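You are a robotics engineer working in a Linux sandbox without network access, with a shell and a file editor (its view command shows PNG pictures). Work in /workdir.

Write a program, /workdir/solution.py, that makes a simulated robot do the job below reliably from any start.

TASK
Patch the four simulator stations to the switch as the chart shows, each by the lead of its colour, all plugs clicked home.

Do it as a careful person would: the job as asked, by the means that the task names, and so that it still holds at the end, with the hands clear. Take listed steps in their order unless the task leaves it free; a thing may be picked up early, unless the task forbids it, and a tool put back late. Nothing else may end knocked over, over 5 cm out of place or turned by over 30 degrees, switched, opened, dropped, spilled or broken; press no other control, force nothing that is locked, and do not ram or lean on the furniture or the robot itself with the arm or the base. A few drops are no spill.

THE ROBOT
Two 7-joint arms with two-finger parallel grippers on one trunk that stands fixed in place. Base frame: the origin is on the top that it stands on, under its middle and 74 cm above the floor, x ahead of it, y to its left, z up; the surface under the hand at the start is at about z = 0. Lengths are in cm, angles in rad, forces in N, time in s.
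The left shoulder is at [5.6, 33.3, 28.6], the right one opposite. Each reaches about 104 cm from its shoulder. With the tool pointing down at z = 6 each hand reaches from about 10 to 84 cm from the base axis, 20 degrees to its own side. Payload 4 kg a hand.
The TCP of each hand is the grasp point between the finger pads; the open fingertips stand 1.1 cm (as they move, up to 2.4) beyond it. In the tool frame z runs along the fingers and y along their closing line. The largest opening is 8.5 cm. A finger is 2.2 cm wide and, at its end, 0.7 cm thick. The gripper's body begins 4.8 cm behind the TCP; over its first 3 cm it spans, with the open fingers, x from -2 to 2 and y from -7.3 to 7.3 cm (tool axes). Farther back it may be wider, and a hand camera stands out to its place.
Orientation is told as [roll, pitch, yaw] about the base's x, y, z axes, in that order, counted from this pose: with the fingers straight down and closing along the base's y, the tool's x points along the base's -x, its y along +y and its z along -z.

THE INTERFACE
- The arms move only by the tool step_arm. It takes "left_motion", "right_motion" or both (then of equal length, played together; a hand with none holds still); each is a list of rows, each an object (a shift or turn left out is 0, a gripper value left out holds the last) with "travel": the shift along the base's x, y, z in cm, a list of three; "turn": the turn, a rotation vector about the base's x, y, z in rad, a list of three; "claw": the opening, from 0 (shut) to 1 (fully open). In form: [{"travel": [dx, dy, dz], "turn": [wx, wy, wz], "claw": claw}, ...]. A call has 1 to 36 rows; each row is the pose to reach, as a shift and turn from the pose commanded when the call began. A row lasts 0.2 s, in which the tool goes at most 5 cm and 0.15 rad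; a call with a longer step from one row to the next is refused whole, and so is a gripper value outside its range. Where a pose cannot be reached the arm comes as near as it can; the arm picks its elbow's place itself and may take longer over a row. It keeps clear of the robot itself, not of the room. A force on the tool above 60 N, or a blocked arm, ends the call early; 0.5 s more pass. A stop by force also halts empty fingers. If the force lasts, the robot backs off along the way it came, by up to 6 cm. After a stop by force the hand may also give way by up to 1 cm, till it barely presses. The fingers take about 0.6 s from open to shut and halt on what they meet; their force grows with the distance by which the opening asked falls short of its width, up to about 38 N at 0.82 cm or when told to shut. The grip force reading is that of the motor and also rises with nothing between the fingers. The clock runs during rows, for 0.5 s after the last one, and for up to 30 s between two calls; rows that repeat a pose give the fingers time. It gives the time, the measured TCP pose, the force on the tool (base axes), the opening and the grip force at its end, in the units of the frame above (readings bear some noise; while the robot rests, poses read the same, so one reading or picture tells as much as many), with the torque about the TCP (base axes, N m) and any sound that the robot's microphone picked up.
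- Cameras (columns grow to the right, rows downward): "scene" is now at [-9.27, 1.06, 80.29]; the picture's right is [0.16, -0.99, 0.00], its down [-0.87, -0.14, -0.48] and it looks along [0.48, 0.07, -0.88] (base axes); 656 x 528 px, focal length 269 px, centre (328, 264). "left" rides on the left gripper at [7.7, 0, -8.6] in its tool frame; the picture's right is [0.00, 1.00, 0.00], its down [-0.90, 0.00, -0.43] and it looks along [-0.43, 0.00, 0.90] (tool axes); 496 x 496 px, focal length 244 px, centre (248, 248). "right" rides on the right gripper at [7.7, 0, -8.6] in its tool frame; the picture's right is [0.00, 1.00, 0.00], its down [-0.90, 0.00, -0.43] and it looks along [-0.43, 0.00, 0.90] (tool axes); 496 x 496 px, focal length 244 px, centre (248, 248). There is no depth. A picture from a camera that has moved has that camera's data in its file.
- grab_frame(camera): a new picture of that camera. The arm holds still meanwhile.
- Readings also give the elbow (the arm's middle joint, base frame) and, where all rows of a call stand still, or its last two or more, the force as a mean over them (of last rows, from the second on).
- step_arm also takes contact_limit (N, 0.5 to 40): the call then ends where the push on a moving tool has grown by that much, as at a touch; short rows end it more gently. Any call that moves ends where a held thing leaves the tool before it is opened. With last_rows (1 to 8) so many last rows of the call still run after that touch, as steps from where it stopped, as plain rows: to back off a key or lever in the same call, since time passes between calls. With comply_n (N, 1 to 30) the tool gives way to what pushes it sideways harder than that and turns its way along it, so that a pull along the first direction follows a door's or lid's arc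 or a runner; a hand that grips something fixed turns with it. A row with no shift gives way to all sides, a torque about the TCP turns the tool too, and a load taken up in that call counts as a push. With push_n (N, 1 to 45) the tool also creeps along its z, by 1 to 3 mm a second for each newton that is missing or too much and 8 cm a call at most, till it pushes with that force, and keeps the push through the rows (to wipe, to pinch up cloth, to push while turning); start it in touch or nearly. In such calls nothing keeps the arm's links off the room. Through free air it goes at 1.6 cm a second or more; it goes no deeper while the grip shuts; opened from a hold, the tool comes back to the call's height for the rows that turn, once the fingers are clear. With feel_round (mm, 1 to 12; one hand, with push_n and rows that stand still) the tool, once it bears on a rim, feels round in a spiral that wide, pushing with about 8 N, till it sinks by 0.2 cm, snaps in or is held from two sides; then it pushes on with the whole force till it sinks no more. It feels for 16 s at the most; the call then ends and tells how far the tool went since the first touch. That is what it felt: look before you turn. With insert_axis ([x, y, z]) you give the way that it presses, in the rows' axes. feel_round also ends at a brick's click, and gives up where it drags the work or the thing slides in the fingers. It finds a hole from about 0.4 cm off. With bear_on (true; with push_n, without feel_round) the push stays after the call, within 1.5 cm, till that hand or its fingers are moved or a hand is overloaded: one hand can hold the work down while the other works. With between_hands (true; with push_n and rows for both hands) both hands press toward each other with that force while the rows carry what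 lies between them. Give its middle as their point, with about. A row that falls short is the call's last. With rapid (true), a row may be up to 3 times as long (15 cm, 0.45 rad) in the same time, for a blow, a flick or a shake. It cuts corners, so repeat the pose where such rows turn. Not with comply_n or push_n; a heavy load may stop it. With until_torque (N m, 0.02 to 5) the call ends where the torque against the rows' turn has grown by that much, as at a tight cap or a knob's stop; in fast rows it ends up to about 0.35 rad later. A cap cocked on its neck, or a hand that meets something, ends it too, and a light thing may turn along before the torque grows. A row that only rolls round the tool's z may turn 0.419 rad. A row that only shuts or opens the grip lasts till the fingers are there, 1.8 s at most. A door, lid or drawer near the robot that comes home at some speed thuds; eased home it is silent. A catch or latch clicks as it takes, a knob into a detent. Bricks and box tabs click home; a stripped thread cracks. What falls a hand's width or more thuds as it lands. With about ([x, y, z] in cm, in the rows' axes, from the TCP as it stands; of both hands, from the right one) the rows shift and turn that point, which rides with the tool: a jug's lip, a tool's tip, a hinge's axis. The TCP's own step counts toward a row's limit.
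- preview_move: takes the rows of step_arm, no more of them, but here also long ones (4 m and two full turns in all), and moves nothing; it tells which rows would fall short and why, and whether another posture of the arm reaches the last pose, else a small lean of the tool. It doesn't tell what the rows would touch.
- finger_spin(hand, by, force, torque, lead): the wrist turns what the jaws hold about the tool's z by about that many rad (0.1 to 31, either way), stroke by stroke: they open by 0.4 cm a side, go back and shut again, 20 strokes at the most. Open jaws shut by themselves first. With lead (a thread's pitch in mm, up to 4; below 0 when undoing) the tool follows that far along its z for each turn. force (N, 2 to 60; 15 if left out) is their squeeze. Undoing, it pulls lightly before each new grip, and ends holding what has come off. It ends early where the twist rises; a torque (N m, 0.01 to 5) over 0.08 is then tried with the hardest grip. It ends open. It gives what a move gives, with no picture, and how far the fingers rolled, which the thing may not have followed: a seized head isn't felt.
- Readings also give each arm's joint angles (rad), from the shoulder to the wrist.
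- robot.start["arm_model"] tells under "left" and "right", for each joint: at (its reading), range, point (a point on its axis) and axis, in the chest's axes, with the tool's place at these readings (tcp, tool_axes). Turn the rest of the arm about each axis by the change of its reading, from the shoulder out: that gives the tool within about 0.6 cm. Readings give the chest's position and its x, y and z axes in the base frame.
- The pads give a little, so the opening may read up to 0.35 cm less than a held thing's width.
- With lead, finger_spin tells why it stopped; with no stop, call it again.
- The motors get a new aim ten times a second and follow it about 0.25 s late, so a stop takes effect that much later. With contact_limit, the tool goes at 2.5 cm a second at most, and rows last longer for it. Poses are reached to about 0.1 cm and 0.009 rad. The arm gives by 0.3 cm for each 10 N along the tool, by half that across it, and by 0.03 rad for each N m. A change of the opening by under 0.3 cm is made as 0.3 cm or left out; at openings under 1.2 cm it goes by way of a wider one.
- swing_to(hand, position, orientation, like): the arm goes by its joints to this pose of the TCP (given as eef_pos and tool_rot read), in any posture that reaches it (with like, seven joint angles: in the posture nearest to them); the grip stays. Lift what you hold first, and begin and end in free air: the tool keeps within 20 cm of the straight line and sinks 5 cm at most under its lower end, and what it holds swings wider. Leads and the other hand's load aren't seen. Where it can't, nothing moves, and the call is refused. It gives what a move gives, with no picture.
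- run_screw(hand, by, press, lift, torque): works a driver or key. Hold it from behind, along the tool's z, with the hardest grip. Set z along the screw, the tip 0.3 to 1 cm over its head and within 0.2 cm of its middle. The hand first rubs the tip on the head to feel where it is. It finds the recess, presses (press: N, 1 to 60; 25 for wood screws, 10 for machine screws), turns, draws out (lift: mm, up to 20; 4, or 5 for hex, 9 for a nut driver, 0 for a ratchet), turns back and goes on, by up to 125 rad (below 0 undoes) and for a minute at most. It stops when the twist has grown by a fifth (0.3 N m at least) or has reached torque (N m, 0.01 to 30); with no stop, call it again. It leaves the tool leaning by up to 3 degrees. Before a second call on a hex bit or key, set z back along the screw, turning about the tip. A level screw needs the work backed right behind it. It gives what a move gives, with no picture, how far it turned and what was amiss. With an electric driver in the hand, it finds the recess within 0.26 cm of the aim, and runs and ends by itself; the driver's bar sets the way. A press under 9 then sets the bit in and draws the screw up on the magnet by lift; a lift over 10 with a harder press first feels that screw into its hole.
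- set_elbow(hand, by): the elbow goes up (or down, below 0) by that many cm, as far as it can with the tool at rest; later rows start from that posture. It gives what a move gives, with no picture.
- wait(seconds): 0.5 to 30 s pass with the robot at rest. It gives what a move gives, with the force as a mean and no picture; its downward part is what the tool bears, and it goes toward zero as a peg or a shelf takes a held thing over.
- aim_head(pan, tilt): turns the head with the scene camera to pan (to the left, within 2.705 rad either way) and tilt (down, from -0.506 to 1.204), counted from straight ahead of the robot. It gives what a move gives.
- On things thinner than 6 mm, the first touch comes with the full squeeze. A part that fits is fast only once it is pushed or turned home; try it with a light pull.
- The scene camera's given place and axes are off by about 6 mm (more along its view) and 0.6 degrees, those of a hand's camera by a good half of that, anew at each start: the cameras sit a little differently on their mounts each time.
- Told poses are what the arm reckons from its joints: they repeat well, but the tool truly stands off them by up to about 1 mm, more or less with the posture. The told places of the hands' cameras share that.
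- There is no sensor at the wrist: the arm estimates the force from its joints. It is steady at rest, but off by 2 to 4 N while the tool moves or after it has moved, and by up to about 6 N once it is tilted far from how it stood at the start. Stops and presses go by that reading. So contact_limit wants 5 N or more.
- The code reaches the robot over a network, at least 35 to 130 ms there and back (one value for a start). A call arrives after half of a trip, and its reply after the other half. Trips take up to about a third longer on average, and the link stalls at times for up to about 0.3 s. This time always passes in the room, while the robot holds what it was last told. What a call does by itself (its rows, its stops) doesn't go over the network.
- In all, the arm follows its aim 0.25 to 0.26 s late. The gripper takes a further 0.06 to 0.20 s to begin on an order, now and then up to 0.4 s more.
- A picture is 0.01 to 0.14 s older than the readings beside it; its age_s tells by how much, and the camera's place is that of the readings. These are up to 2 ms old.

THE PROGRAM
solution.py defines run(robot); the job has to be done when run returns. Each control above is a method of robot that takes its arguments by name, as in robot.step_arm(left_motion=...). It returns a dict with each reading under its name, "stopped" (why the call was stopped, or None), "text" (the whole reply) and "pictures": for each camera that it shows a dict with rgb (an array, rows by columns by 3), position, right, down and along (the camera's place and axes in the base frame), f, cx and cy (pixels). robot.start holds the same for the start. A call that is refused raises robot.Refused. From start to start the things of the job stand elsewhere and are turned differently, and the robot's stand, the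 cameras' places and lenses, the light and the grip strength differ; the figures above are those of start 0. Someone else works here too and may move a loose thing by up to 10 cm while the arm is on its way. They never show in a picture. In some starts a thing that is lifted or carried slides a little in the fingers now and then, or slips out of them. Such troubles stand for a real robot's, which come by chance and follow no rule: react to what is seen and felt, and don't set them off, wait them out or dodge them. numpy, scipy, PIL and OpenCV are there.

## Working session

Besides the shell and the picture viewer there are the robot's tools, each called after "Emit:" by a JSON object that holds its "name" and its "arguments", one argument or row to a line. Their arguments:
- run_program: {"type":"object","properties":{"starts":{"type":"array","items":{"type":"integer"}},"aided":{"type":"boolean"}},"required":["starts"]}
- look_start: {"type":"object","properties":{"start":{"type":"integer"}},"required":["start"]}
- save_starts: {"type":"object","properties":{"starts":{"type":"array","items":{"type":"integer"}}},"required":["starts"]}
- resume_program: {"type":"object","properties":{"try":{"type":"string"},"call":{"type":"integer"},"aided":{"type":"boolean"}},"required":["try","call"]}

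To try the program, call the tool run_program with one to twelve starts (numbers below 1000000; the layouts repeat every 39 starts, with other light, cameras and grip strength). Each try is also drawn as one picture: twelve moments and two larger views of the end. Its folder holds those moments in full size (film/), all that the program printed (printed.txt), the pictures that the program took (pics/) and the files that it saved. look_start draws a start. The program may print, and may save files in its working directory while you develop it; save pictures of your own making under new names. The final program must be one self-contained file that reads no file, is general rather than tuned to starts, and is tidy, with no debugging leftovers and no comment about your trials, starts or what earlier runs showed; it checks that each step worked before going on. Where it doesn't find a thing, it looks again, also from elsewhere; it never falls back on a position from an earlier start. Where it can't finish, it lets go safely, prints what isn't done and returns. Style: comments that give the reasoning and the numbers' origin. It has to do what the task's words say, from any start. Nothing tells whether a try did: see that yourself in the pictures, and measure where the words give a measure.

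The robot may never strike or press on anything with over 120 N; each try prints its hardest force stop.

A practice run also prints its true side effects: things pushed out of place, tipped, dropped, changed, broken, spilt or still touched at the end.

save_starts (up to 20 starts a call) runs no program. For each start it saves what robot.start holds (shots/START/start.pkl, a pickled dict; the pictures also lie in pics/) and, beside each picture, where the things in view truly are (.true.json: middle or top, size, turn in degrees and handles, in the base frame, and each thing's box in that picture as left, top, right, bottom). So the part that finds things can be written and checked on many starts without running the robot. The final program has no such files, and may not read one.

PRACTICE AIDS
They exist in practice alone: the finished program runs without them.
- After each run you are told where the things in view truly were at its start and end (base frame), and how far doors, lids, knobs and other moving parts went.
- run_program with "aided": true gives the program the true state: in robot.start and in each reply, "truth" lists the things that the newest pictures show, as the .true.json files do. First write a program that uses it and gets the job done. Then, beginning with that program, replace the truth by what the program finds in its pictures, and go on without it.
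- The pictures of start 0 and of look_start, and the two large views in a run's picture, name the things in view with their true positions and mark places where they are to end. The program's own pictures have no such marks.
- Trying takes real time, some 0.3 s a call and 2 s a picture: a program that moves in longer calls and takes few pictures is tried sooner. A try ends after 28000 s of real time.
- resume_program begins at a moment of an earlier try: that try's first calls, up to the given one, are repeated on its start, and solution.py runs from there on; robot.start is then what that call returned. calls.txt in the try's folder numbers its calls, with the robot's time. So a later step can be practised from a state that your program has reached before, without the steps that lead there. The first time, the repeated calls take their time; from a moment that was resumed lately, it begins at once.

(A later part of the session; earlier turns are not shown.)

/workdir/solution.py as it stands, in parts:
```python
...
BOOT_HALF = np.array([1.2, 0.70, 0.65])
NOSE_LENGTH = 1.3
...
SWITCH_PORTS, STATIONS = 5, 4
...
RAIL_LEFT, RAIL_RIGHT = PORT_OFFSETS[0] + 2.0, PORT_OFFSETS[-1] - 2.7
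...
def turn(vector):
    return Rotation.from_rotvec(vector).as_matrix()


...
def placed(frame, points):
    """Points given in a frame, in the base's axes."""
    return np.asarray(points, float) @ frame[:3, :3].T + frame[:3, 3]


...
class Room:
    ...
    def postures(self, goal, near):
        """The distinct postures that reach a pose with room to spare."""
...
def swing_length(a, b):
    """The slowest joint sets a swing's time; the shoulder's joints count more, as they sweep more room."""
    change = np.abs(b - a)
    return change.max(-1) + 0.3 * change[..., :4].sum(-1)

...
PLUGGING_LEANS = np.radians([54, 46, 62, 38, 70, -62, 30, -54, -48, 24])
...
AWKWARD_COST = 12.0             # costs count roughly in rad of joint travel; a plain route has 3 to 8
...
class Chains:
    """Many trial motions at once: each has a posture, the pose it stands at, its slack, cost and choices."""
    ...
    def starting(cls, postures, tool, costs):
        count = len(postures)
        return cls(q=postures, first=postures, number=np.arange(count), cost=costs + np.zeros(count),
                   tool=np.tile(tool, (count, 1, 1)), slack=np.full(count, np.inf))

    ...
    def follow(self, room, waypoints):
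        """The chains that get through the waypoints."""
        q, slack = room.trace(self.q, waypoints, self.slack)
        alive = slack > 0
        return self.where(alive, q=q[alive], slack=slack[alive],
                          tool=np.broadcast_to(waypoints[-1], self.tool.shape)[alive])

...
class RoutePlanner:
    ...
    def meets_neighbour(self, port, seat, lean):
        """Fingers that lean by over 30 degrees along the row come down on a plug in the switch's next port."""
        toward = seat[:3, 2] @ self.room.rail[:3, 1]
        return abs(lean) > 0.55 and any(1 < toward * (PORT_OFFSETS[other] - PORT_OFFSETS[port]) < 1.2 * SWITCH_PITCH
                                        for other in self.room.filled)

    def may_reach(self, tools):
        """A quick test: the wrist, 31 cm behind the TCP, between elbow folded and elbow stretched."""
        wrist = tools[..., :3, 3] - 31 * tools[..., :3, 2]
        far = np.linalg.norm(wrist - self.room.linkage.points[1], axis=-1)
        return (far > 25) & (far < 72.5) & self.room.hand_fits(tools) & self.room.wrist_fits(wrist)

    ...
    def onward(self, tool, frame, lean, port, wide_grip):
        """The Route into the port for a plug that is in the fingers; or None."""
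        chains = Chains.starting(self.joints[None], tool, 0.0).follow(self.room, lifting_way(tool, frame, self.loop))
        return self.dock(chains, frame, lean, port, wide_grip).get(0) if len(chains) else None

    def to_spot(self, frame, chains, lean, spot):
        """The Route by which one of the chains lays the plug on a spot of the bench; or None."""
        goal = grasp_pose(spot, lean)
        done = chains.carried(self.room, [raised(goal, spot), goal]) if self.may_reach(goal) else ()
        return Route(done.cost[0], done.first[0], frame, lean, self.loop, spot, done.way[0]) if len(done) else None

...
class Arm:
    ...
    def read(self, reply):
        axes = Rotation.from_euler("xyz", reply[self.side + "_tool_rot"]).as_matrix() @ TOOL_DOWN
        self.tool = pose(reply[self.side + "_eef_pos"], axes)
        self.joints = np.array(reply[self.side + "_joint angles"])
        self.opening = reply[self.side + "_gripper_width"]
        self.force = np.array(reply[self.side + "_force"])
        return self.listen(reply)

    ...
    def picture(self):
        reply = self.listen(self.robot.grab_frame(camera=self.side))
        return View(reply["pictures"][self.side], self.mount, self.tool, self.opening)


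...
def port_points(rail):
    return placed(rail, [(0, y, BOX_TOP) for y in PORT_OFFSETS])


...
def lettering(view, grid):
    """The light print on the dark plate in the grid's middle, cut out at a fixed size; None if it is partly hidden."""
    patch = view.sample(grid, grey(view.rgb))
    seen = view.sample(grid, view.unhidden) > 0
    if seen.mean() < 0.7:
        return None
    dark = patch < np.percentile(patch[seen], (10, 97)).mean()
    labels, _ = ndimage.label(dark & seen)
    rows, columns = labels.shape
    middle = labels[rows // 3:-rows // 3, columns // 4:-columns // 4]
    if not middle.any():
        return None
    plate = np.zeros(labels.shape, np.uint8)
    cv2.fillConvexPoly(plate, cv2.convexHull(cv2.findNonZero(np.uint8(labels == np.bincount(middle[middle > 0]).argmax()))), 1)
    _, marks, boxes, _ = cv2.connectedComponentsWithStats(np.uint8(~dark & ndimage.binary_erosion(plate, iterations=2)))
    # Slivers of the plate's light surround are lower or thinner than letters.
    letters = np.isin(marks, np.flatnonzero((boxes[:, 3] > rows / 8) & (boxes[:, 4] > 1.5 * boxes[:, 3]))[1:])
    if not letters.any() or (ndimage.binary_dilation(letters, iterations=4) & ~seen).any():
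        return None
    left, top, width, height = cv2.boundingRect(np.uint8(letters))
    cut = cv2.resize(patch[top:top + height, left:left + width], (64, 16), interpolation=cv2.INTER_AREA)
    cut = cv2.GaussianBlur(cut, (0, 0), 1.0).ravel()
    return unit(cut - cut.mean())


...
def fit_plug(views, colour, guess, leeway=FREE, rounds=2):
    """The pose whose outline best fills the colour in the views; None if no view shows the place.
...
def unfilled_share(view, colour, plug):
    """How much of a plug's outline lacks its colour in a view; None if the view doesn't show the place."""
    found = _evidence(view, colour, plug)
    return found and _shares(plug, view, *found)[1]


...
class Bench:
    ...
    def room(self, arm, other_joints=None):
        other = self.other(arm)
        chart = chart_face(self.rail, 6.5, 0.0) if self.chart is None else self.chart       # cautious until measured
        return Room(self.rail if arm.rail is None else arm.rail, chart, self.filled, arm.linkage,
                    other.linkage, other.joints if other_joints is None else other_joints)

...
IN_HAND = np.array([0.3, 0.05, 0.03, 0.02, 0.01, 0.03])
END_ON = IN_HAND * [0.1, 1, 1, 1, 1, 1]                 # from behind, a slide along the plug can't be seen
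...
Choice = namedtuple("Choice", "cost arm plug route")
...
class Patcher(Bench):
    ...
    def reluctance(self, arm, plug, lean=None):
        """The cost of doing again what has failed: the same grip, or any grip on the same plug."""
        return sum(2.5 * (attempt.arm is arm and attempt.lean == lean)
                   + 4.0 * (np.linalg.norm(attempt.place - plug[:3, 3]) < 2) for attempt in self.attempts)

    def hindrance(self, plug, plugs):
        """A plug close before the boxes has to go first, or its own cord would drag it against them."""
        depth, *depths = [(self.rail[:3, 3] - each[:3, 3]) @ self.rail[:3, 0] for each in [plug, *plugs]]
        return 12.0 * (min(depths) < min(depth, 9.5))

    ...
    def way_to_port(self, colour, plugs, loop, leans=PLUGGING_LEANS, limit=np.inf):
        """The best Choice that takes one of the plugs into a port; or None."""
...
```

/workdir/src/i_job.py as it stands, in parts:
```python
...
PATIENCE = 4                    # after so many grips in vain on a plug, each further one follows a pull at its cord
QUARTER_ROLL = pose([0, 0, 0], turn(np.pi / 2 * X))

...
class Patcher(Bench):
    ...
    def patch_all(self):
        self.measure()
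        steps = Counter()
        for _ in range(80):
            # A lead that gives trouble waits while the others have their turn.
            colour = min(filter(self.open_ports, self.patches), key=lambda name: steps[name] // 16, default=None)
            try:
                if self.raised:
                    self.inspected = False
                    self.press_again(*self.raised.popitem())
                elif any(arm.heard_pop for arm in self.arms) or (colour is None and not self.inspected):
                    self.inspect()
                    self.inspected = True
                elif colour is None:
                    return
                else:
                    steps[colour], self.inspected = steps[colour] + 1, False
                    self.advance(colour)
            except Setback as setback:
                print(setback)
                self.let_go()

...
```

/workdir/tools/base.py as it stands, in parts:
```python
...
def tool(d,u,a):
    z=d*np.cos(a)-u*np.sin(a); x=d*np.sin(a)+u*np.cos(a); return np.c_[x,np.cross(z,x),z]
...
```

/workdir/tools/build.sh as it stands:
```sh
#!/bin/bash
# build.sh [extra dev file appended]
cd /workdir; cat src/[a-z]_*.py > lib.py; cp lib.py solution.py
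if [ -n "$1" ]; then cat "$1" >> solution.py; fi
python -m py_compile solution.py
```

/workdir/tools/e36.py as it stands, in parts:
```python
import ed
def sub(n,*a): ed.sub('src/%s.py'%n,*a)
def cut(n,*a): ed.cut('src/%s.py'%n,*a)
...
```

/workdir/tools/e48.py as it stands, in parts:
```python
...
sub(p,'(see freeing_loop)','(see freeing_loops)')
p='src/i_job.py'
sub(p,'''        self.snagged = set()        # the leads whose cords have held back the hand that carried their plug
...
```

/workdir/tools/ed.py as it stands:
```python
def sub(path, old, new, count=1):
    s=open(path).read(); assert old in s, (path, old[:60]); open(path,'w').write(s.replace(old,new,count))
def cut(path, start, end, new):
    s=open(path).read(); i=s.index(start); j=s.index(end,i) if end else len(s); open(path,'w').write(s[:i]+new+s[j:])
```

```bash
cd /workdir && tools/build.sh && python - <<'E'
import ast,collections,re
src=open('solution.py').read(); t=ast.parse(src)
defs=set(); uses=collections.Counter()
for n in ast.walk(t):
    if isinstance(n,(ast.FunctionDef,ast.ClassDef)): defs.add(n.name)
    elif isinstance(n,ast.Name):
        if isinstance(n.ctx,ast.Load): uses[n.id]+=1
        else: defs.add(n.id)
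    elif isinstance(n,ast.Attribute):
        if isinstance(n.ctx,ast.Load): uses[n.attr]+=1
        else: defs.add(n.attr)
    elif isinstance(n,(ast.Import,ast.ImportFrom)):
        for a in n.names: defs.add(a.asname or a.name)
print('unused',[d for d in defs if not uses[d]])
for f in ast.walk(t):
    if isinstance(f,ast.FunctionDef):
        st={n.id for n in ast.walk(f) if isinstance(n,ast.Name) and isinstance(n.ctx,ast.Store)}|{a.arg for a in f.args.args}
        ld={n.id for n in ast.walk(f) if isinstance(n,ast.Name) and isinstance(n.ctx,ast.Load)}
        u=st-ld-{'_','self'}
        if u: print(f.name,u)
print(max(len(l) for l in src.split('\n')), sum(len(l)>125 for l in src.split('\n')), len(src.split('\n')))
print([l for l in src.split('\n') if re.search(r'#.*(trial|\brun\b|\bstarts\b|tested|earlier run)',l)])
E
for d in runs/04[24]_*; do echo $(basename $d) $(grep -c -E "look_for|PRESSED| inspect " $d/log.txt) $(tail -1 $d/log.txt | cut -c1-8); done
```

```text
unused ['run', 'cuts', '_', '__len__']
chart_rows {'cuts'}
134 15 2213
['# a port its number, the level run before it and how awkwardly the hand leans there.']
042_start100 20 1516.6 #
042_start103 22 1528.5 #
042_start107 28 1621.0 #
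042_start119 22 1233.0 #
042_start120 20 1188.1 #
042_start122 19 1205.8 #
042_start125 24 1445.1 #
042_start126 21 1216.9 #
042_start129 18 1201.0 #
042_start132 13 896.6 #
042_start136 28 1569.0 #
042_start137 19 1074.9 #
044_start157 23 1293.1 #
044_start162 52 3003.1 #
044_start163 17 1044.9 #
044_start166 21 1237.4 #
044_start167 31 1775.8 #
044_start172 36 2029.0 #
044_start174 15 946.3 #
044_start177 20 1213.8 #
044_start182 23 1330.1 #
044_start183 24 1297.5 #
044_start186 19 1026.6 #
044_start187 22 1402.3 #
```

```bash
cd /workdir && cp -r src old/src_047 && PYTHONPATH=tools python - <<'E'
from ed import *
sub('src/i_job.py',"        for _ in range(80):\n","        for _ in range(MOST_STEPS):\n")
sub('src/i_job.py',"name: steps[name] // 16, default","name: steps[name] // TURN_STEPS, default")
sub('src/i_job.py',"QUARTER_ROLL = pose","TURN_STEPS = 16                 # a lead needs two steps if nothing goes wrong\nMOST_STEPS = STATIONS * TURN_STEPS      # about an hour\nQUARTER_ROLL = pose")
E
tools/build.sh && grep -n "STEPS" solution.py && tail -5 solution.py && awk 'length>125' solution.py
```

```text
1552:TURN_STEPS = 16                 # a lead needs two steps if nothing goes wrong
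1553:MOST_STEPS = STATIONS * TURN_STEPS      # about an hour
2175:        for _ in range(MOST_STEPS):
2177:            colour = min(filter(self.open_ports, self.patches), key=lambda name: steps[name] // TURN_STEPS, default=None)
    for colour in patcher.patches:
        if patcher.open_ports(colour):
            print(f"Not done: {len(patcher.open_ports(colour))} of the {colour} lead's plugs are not in their ports.")
    if patcher.filled and (patcher.raised or not patcher.inspected):
        print("Not done: the plugs in the ports have not all been seen to be home.")
                 turn((heading + (share - early) * swivel) * Z) @ turn(tilt + (share + early) * (end_tilt - tilt)) @ TOOL_DOWN)
        start, end, nose = [np.arctan2(-v[1], -v[0]) for v in (frame[:3, 3] - anchor, goal - anchor, np.cross(frame[:3, 1], Z))]
            q = self.room.postures(back, self.joints) if self.may_reach(grasp) and not self.meets_neighbour(port, seat, lean) else ()
            done = Chains.starting(q, back, 0.6 * swing_length(self.joints, q)).follow(self.room, [grasp, back]) if len(q) else ()
    for feet, yaws in ((np.arange(-5, 5.1, 0.5), (-0.08, 0, 0.08)), (np.arange(-0.6, 0.7, 0.15), np.arange(-0.08, 0.09, 0.016))):
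    cv2.fillConvexPoly(plate, cv2.convexHull(cv2.findNonZero(np.uint8(labels == np.bincount(middle[middle > 0]).argmax()))), 1)
        guesses = [plug_pose(place, nose, unit(Z + 1e-3 * X - nose[2] * nose)) for nose in _likely_noses(clear, colour, place)]
        """A picture from the pose best reached clear of everything, 11 cm or more from some views; a list of one, or empty."""
        tilts = [far * np.array([np.sin(angle), -np.cos(angle)]) for far in (0.7, 0.85, 1.0, 1.2) for angle in (-0.5, -0.2, 0.2, 0.5)]
        faces = [(plug_pose([*plug[:2, 3], plug[2, 3] if tipped else half], nose, top), leeway[order]) for half, top, order in
        options = [(2.5 * (arm is not self.arm) + self.hindrance(plug, plugs) + 0.3 * rank + self.reluctance(arm, plug, lean),
        places = placed(self.rail, list(product(np.arange(-8, -30, -3.5), np.arange(RAIL_RIGHT - 2, RAIL_LEFT + 1, 3.5), [0])))
        arm.move([shifted(tool, route.goal[:3, 3] + (BOOT_HALF[0] + UNLATCHED + 0.4) * Z - corner)], contact_limit=SNAG_FORCE)
        """(cm from the loose end, frame like a plug's) to take hold of a cord by; first those near that end and clear of cords."""
        return goals[np.argsort(np.abs(away - needed) + 0.4 * np.linalg.norm(goals - place, axis=1) + 6 * crossed.any(1))][:5]
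```

```bash
cd /workdir && cp solution.py /tmp/before.py && grep -n '.\{121,\}' src/*.py | cut -c1-170
```

```text
src/b_plan.py:37:        self.seeds = np.random.default_rng(0).uniform([-2.2, 0.1, -2, 0.6, -3, -2, -3], [2.2, 1.5, 2, 2.4, 3, 2, 3], (70, 7))
src/c_route.py:47:                 turn((heading + (share - early) * swivel) * Z) @ turn(tilt + (share + early) * (end_tilt - tilt)) @ TOOL_DOWN)
src/c_route.py:196:        """The cost of swivels that wind the cord round the fingers, till it is so short that it pulls its first plug out.
src/c_route.py:204:        start, end, nose = [np.arctan2(-v[1], -v[0]) for v in (frame[:3, 3] - anchor, goal - anchor, np.cross(frame[:3, 1], Z))]
src/c_route.py:210:        """A hand that leans over filled ports, or back among the arches, tends to hook a cord; then it does so again."""
src/c_route.py:213:        return cords and AWKWARD_COST + 0.7 * cords + 6.0 * sum(np.allclose(seat, miss, atol=0.9) for miss in self.misses)
src/c_route.py:277:            routes += [route._replace(cost=route.cost + cost + doubt * (number not in other or other[number].awkward > 0))
src/c_route.py:299:            q = self.room.postures(back, self.joints) if self.may_reach(grasp) and not self.meets_neighbour(port, seat, lean) else ()
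src/c_route.py:300:            done = Chains.starting(q, back, 0.6 * swing_length(self.joints, q)).follow(self.room, [grasp, back]) if len(q) else ()
src/c_route.py:303:                routes.append(Route(costs.min(), done.first[costs.argmin()], frame, lean, (), seat, None, port, 0, awkward))
src/c_route.py:307:        """(posture, way): down over a cord, with it to the bench before the boxes, and on to one of the goals; or None."""
src/c_route.py:312:            low = [off_bench(shifted(grasp, shift * [1, 1, 0] - grasp[2, 3] * Z)) for shift in (out, goal - hold[:3, 3])]
src/f_chart.py:35:        return np.average([np.corrcoef(a, b)[0, 1] for a, b in pairs], weights=[len(a) for a, _ in pairs]) if pairs else 0
src/f_chart.py:38:    for feet, yaws in ((np.arange(-5, 5.1, 0.5), (-0.08, 0, 0.08)), (np.arange(-0.6, 0.7, 0.15), np.arange(-0.08, 0.09, 0.016))):
src/f_chart.py:56:    cv2.fillConvexPoly(plate, cv2.convexHull(cv2.findNonZero(np.uint8(labels == np.bincount(middle[middle > 0]).argmax()))), 1)
src/g_plug.py:98:    return [view for view in views for share in [unfilled_share(view, colour, plug)] if share is not None and share < 0.3]
src/g_plug.py:148:        guesses = [plug_pose(place, nose, unit(Z + 1e-3 * X - nose[2] * nose)) for nose in _likely_noses(clear, colour, place)]
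src/g_plug.py:158:        touching = fit.misfit < 0.42 and fit.unfilled < 0.13 and place[2] < 1.5     # twins spill over each other's outlines
src/h_bench.py:105:        """A picture from the pose best reached clear of everything, 11 cm or more from some views; a list of one, or empty."""
src/h_bench.py:144:        tilts = [far * np.array([np.cos(angle), np.sin(angle)]) for far in (0.4, 0.65) for angle in np.arange(8) * np.pi / 4]
src/h_bench.py:154:        tilts = [far * np.array([np.sin(angle), -np.cos(angle)]) for far in (0.7, 0.85, 1.0, 1.2) for angle in (-0.5, -0.2, 0.2, 0.5)]
src/i_job.py:117:        faces = [(plug_pose([*plug[:2, 3], plug[2, 3] if tipped else half], nose, top), leeway[order]) for half, top, order in
src/i_job.py:174:        options = [(2.5 * (arm is not self.arm) + self.hindrance(plug, plugs) + 0.3 * rank + self.reluctance(arm, plug, lean),
src/i_job.py:188:        places = placed(self.rail, list(product(np.arange(-8, -30, -3.5), np.arange(RAIL_RIGHT - 2, RAIL_LEFT + 1, 3.5), [0])))
src/i_job.py:210:            usable &= (twin is plug) | (np.linalg.norm(spots[:, :3, 3] - back * spots[:, :3, 0] - twin[:3, 3], axis=1) > 4.5)
src/i_job.py:225:            routes = (next(filter(None, (planner.to_spot(frame, chains, lean, spot) for lean, frame, chains in lifts)), None)
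src/i_job.py:229:                onward = self.way_to_port(colour, [lying], (), PLUGGING_LEANS[:7] if choices else PLUGGING_LEANS, hopeless)
src/i_job.py:230:                choices.append(Choice((onward.cost if onward else hopeless) + self.hindrance(plug, plugs), arm, plug, route))
src/i_job.py:274:        fit = arm.opening > 1.0 and fit_plug([arm.picture()], colour, arm.tool @ self.held, END_ON if end_on else IN_HAND)
src/i_job.py:318:        arm.move([shifted(tool, route.goal[:3, 3] + (BOOT_HALF[0] + UNLATCHED + 0.4) * Z - corner)], contact_limit=SNAG_FORCE)
src/i_job.py:345:            arm.move([shifted(arm.tool, (NOSE_LENGTH + 0.7 - min(offset[2], NOSE_LENGTH)) * Z)], contact_limit=SNAG_FORCE)
src/i_job.py:349:        """The nose may have ridden over a cord on the port: it skims the box from the front and shoves that cord behind."""
src/i_job.py:413:        """(cm from the loose end, frame like a plug's) to take hold of a cord by; first those near that end and clear of cords."""
src/i_job.py:430:        """Places to draw a cord to, the best first: so far off its line that its end comes out 10 cm before the ports."""
src/i_job.py:442:        return goals[np.argsort(np.abs(away - needed) + 0.4 * np.linalg.norm(goals - place, axis=1) + 6 * crossed.any(1))][:5]
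src/i_job.py:490:        """What offsets_in gives for two views of neighbouring ports, as low as the arms can get them; the lower first."""
src/i_job.py:512:        for ports in sorted(groups, key=lambda ports: abs(port_points(self.rail)[ports, 1].mean() - self.arm.tool[1, 3])):
src/i_job.py:518:                offset = offsets[0] if offsets else 1.2 * RAISED * Z                # a hidden plug is pressed to be sure
src/i_job.py:539:        if unlatched and port >= SWITCH_PORTS:      # the plug leans the way its cord pulls; the stations leave room for that
src/i_job.py:611:            buried = sum(on_top[later, earlier] > on_top[earlier, later] + 1 for earlier, later in combinations(order, 2))
src/i_job.py:642:            colour = min(filter(self.open_ports, self.patches), key=lambda name: steps[name] // TURN_STEPS, default=None)
```

```bash
cd /workdir && PYTHONPATH=tools python - <<'E'
from ed import *
import re
def brk(path, head, tail):
    """break the line between head and tail, aligning with the innermost open bracket"""
    s=open(path).read(); key=head+' '+tail
    assert s.count(key)==1,(path,key,s.count(key))
    i=s.index(key)+len(head); a=s.rfind('\n',0,i)+1; line=s[a:i]; st=[]
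    for k,c in enumerate(line):
        if c in '([{': st.append(k)
        elif c in ')]}' and st: st.pop()
    ind=st[-1]+1 if st else len(line)-len(line.lstrip())
    open(path,'w').write(s[:i]+'\n'+' '*ind+s[i+1:])
B,C,F,G,H,I=['src/%s.py'%n for n in 'b_plan c_route f_chart g_plug h_bench i_job'.split()]
brk(B,'-3, -2, -3],','[2.2, 1.5')
brk(C,'* swivel) * Z)','@ turn(tilt +')
sub(C,'"""The cost of swivels that wind the cord round the fingers, till it is so short that it pulls its first plug out.','"""The cost of swivels that wind the cord round the fingers, till it pulls its first plug out.')
brk(C,'[np.arctan2(-v[1], -v[0])','for v in')
sub(C,'"""A hand that leans over filled ports, or back among the arches, tends to hook a cord; then it does so again."""','"""A hand that leans over filled ports, or back among the arches, tends to hook a cord, time after time."""')
sub(C,"        return cords and AWKWARD_COST + 0.7 * cords + 6.0 * sum(np.allclose(seat, miss, atol=0.9) for miss in self.misses)","        missed = sum(np.allclose(seat, miss, atol=0.9) for miss in self.misses)\n        return cords and AWKWARD_COST + 0.7 * cords + 6.0 * missed")
brk(C,'cost=route.cost + cost','+ doubt * (number')
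sub(C,"""            q = self.room.postures(back, self.joints) if self.may_reach(grasp) and not self.meets_neighbour(port, seat, lean) else ()
            done = Chains.starting(q, back, 0.6 * swing_length(self.joints, q)).follow(self.room, [grasp, back]) if len(q) else ()
""","""            fits = self.may_reach(grasp) and not self.meets_neighbour(port, seat, lean)
            q = self.room.postures(back, self.joints) if fits else ()
            if not len(q):
                continue
            done = Chains.starting(q, back, 0.6 * swing_length(self.joints, q)).follow(self.room, [grasp, back])
""")
brk(C,'done.first[costs.argmin()], frame, lean,','(), seat')
sub(C,'"""(posture, way): down over a cord, with it to the bench before the boxes, and on to one of the goals; or None."""','"""(posture, way): down over a cord, with it to the bench before the boxes, and on to a goal; or None."""')
brk(C,'grasp[2, 3] * Z))','for shift in')
sub(F,"        return np.average([np.corrcoef(a, b)[0, 1] for a, b in pairs], weights=[len(a) for a, _ in pairs]) if pairs else 0","        likeness = [np.corrcoef(a, b)[0, 1] for a, b in pairs]\n        return np.average(likeness, weights=[len(a) for a, _ in pairs]) if pairs else 0")
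brk(F,'(-0.08, 0, 0.08)),','(np.arange(-0.6')
sub(F,"""    plate = np.zeros(labels.shape, np.uint8)
    cv2.fillConvexPoly(plate, cv2.convexHull(cv2.findNonZero(np.uint8(labels == np.bincount(middle[middle > 0]).argmax()))), 1)
""","""    plate, largest = np.zeros(labels.shape, np.uint8), np.bincount(middle[middle > 0]).argmax()
    cv2.fillConvexPoly(plate, cv2.convexHull(cv2.findNonZero(np.uint8(labels == largest))), 1)
""")
brk(G,'[unfilled_share(view, colour, plug)]','if share is')
brk(G,'nose[2] * nose))','for nose in')
sub(G,"        touching = fit.misfit < 0.42 and fit.unfilled < 0.13 and place[2] < 1.5     # twins spill over each other's outlines\n","        # Twins that touch spill over each other's outlines.\n        touching = fit.misfit < 0.42 and fit.unfilled < 0.13 and place[2] < 1.5\n")
sub(H,'"""A picture from the pose best reached clear of everything, 11 cm or more from some views; a list of one, or empty."""','"""A picture from the goal best reached, 11 cm or more from some earlier views; a list of one, or empty."""')
brk(H,'np.sin(angle)])','for far in (0.4')
brk(H,'-np.cos(angle)])','for far in (0.7')
sub(I,"leeway[order]) for half, top, order in\n                 ((BOOT_HALF[2], np.cross(side, nose), [0, 1, 2, 3, 4, 5]), (BOOT_HALF[1]","leeway[order])\n                 for half, top, order in ((BOOT_HALF[2], np.cross(side, nose), [0, 1, 2, 3, 4, 5]),\n                                          (BOOT_HALF[1]")
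sub(I,"+ 0.3 * rank + self.reluctance(arm, plug, lean),\n                    arm, plug, lean) for arm","+ 0.3 * rank\n                    + self.reluctance(arm, plug, lean), arm, plug, lean)\n                   for arm")
sub(I,"        places = placed(self.rail, list(product(np.arange(-8, -30, -3.5), np.arange(RAIL_RIGHT - 2, RAIL_LEFT + 1, 3.5), [0])))","        grid = product(np.arange(-8, -30, -3.5), np.arange(RAIL_RIGHT - 2, RAIL_LEFT + 1, 3.5), [0])\n        places = placed(self.rail, list(grid))")
sub(I,"            usable &= (twin is plug) | (np.linalg.norm(spots[:, :3, 3] - back * spots[:, :3, 0] - twin[:3, 3], axis=1) > 4.5)","            apart = np.linalg.norm(spots[:, :3, 3] - back * spots[:, :3, 0] - twin[:3, 3], axis=1)\n            usable &= (twin is plug) | (apart > 4.5)")
brk(I,'planner.to_spot(frame, chains, lean, spot)','for lean, frame')
sub(I,"                onward = self.way_to_port(colour, [lying], (), PLUGGING_LEANS[:7] if choices else PLUGGING_LEANS, hopeless)\n                choices.append(Choice((onward.cost if onward else hopeless) + self.hindrance(plug, plugs), arm, plug, route))",
 "                onward = self.way_to_port(colour, [lying], (), PLUGGING_LEANS[:7 if choices else None], hopeless)\n                cost = (onward.cost if onward else hopeless) + self.hindrance(plug, plugs)\n                choices.append(Choice(cost, arm, plug, route))")
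sub(I,"        fit = arm.opening > 1.0 and fit_plug([arm.picture()], colour, arm.tool @ self.held, END_ON if end_on else IN_HAND)","        leeway = END_ON if end_on else IN_HAND\n        fit = arm.opening > 1.0 and fit_plug([arm.picture()], colour, arm.tool @ self.held, leeway)")
brk(I,'UNLATCHED + 0.4) * Z - corner)],','contact_limit')
brk(I,'min(offset[2], NOSE_LENGTH)) * Z)],','contact_limit')
sub(I,'"""The nose may have ridden over a cord on the port: it skims the box from the front and shoves that cord behind."""','"""The nose may have ridden over a cord on the port: it skims the box from the front to shove that away."""')
sub(I,'''"""(cm from the loose end, frame like a plug's) to take hold of a cord by; first those near that end and clear of cords."""''','''"""Holds on a cord, as (cm from its loose end, frame like a plug's); first those near that end and clear."""''')
sub(I,'"""Places to draw a cord to, the best first: so far off its line that its end comes out 10 cm before the ports."""','"""Places to draw a cord to, the best first: so far off its line that its end gets 10 cm before the ports."""')
sub(I,"        return goals[np.argsort(np.abs(away - needed) + 0.4 * np.linalg.norm(goals - place, axis=1) + 6 * crossed.any(1))][:5]","        costs = np.abs(away - needed) + 0.4 * np.linalg.norm(goals - place, axis=1) + 6 * crossed.any(1)\n        return goals[np.argsort(costs)][:5]")
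sub(I,'"""What offsets_in gives for two views of neighbouring ports, as low as the arms can get them; the lower first."""','"""What offsets_in gives for two views of neighbouring ports, as low as can be had; the lower first."""')
sub(I,"        for ports in sorted(groups, key=lambda ports: abs(port_points(self.rail)[ports, 1].mean() - self.arm.tool[1, 3])):","        groups.sort(key=lambda ports: abs(port_points(self.rail)[ports, 1].mean() - self.arm.tool[1, 3]))\n        for ports in groups:")
sub(I,"* Z                # a hidden plug","* Z        # a hidden plug")
sub(I,"        if unlatched and port >= SWITCH_PORTS:      # the plug leans the way its cord pulls; the stations leave room for that\n","        # An unlatched plug leans the way its cord pulls; the stations leave room for wider fingers.\n        if unlatched and port >= SWITCH_PORTS:\n")
brk(I,'on_top[earlier, later] + 1','for earlier, later')
brk(I,'colour = min(filter(self.open_ports, self.patches),','key=lambda name')
E
tools/build.sh; grep -n '.\{121,\}' src/*.py; python - <<'E'
import ast,difflib
def norm(p):
    t=ast.parse(open(p).read())
    for n in ast.walk(t):
        if isinstance(n,(ast.FunctionDef,ast.ClassDef,ast.Module)) and ast.get_docstring(n): n.body=n.body[1:]
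    return ast.unparse(t).split('\n')
print('\n'.join(l[:200] for l in difflib.unified_diff(norm('/tmp/before.py'),norm('/workdir/solution.py'),n=0,lineterm='') if l[0] in '+-'))
E
```

```text
--- 
+++ 
-        return cords and AWKWARD_COST + 0.7 * cords + 6.0 * sum((np.allclose(seat, miss, atol=0.9) for miss in self.misses))
+        missed = sum((np.allclose(seat, miss, atol=0.9) for miss in self.misses))
+        return cords and AWKWARD_COST + 0.7 * cords + 6.0 * missed
-            q = self.room.postures(back, self.joints) if self.may_reach(grasp) and (not self.meets_neighbour(port, seat, lean)) else ()
-            done = Chains.starting(q, back, 0.6 * swing_length(self.joints, q)).follow(self.room, [grasp, back]) if len(q) else ()
+            fits = self.may_reach(grasp) and (not self.meets_neighbour(port, seat, lean))
+            q = self.room.postures(back, self.joints) if fits else ()
+            if not len(q):
+                continue
+            done = Chains.starting(q, back, 0.6 * swing_length(self.joints, q)).follow(self.room, [grasp, back])
-        return np.average([np.corrcoef(a, b)[0, 1] for a, b in pairs], weights=[len(a) for a, _ in pairs]) if pairs else 0
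+        likeness = [np.corrcoef(a, b)[0, 1] for a, b in pairs]
+        return np.average(likeness, weights=[len(a) for a, _ in pairs]) if pairs else 0
-    plate = np.zeros(labels.shape, np.uint8)
-    cv2.fillConvexPoly(plate, cv2.convexHull(cv2.findNonZero(np.uint8(labels == np.bincount(middle[middle > 0]).argmax()))), 1)
+    plate, largest = (np.zeros(labels.shape, np.uint8), np.bincount(middle[middle > 0]).argmax())
+    cv2.fillConvexPoly(plate, cv2.convexHull(cv2.findNonZero(np.uint8(labels == largest))), 1)
-        places = placed(self.rail, list(product(np.arange(-8, -30, -3.5), np.arange(RAIL_RIGHT - 2, RAIL_LEFT + 1, 3.5), [0])))
+        grid = product(np.arange(-8, -30, -3.5), np.arange(RAIL_RIGHT - 2, RAIL_LEFT + 1, 3.5), [0])
+        places = placed(self.rail, list(grid))
-            usable &= (twin is plug) | (np.linalg.norm(spots[:, :3, 3] - back * spots[:, :3, 0] - twin[:3, 3], axis=1) > 4.5)
+            apart = np.linalg.norm(spots[:, :3, 3] - back * spots[:, :3, 0] - twin[:3, 3], axis=1)
+            usable &= (twin is plug) | (apart > 4.5)
-                onward = self.way_to_port(colour, [lying], (), PLUGGING_LEANS[:7] if choices else PLUGGING_LEANS, hopeless)
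-                choices.append(Choice((onward.cost if onward else hopeless) + self.hindrance(plug, plugs), arm, plug, route))
+                onward = self.way_to_port(colour, [lying], (), PLUGGING_LEANS[:7 if choices else None], hopeless)
+                cost = (onward.cost if onward else hopeless) + self.hindrance(plug, plugs)
+                choices.append(Choice(cost, arm, plug, route))
-        fit = arm.opening > 1.0 and fit_plug([arm.picture()], colour, arm.tool @ self.held, END_ON if end_on else IN_HAND)
+        leeway = END_ON if end_on else IN_HAND
+        fit = arm.opening > 1.0 and fit_plug([arm.picture()], colour, arm.tool @ self.held, leeway)
-        return goals[np.argsort(np.abs(away - needed) + 0.4 * np.linalg.norm(goals - place, axis=1) + 6 * crossed.any(1))][:5]
+        costs = np.abs(away - needed) + 0.4 * np.linalg.norm(goals - place, axis=1) + 6 * crossed.any(1)
+        return goals[np.argsort(costs)][:5]
-        for ports in sorted(groups, key=lambda ports: abs(port_points(self.rail)[ports, 1].mean() - self.arm.tool[1, 3])):
+        groups.sort(key=lambda ports: abs(port_points(self.rail)[ports, 1].mean() - self.arm.tool[1, 3]))
+        for ports in groups:
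```

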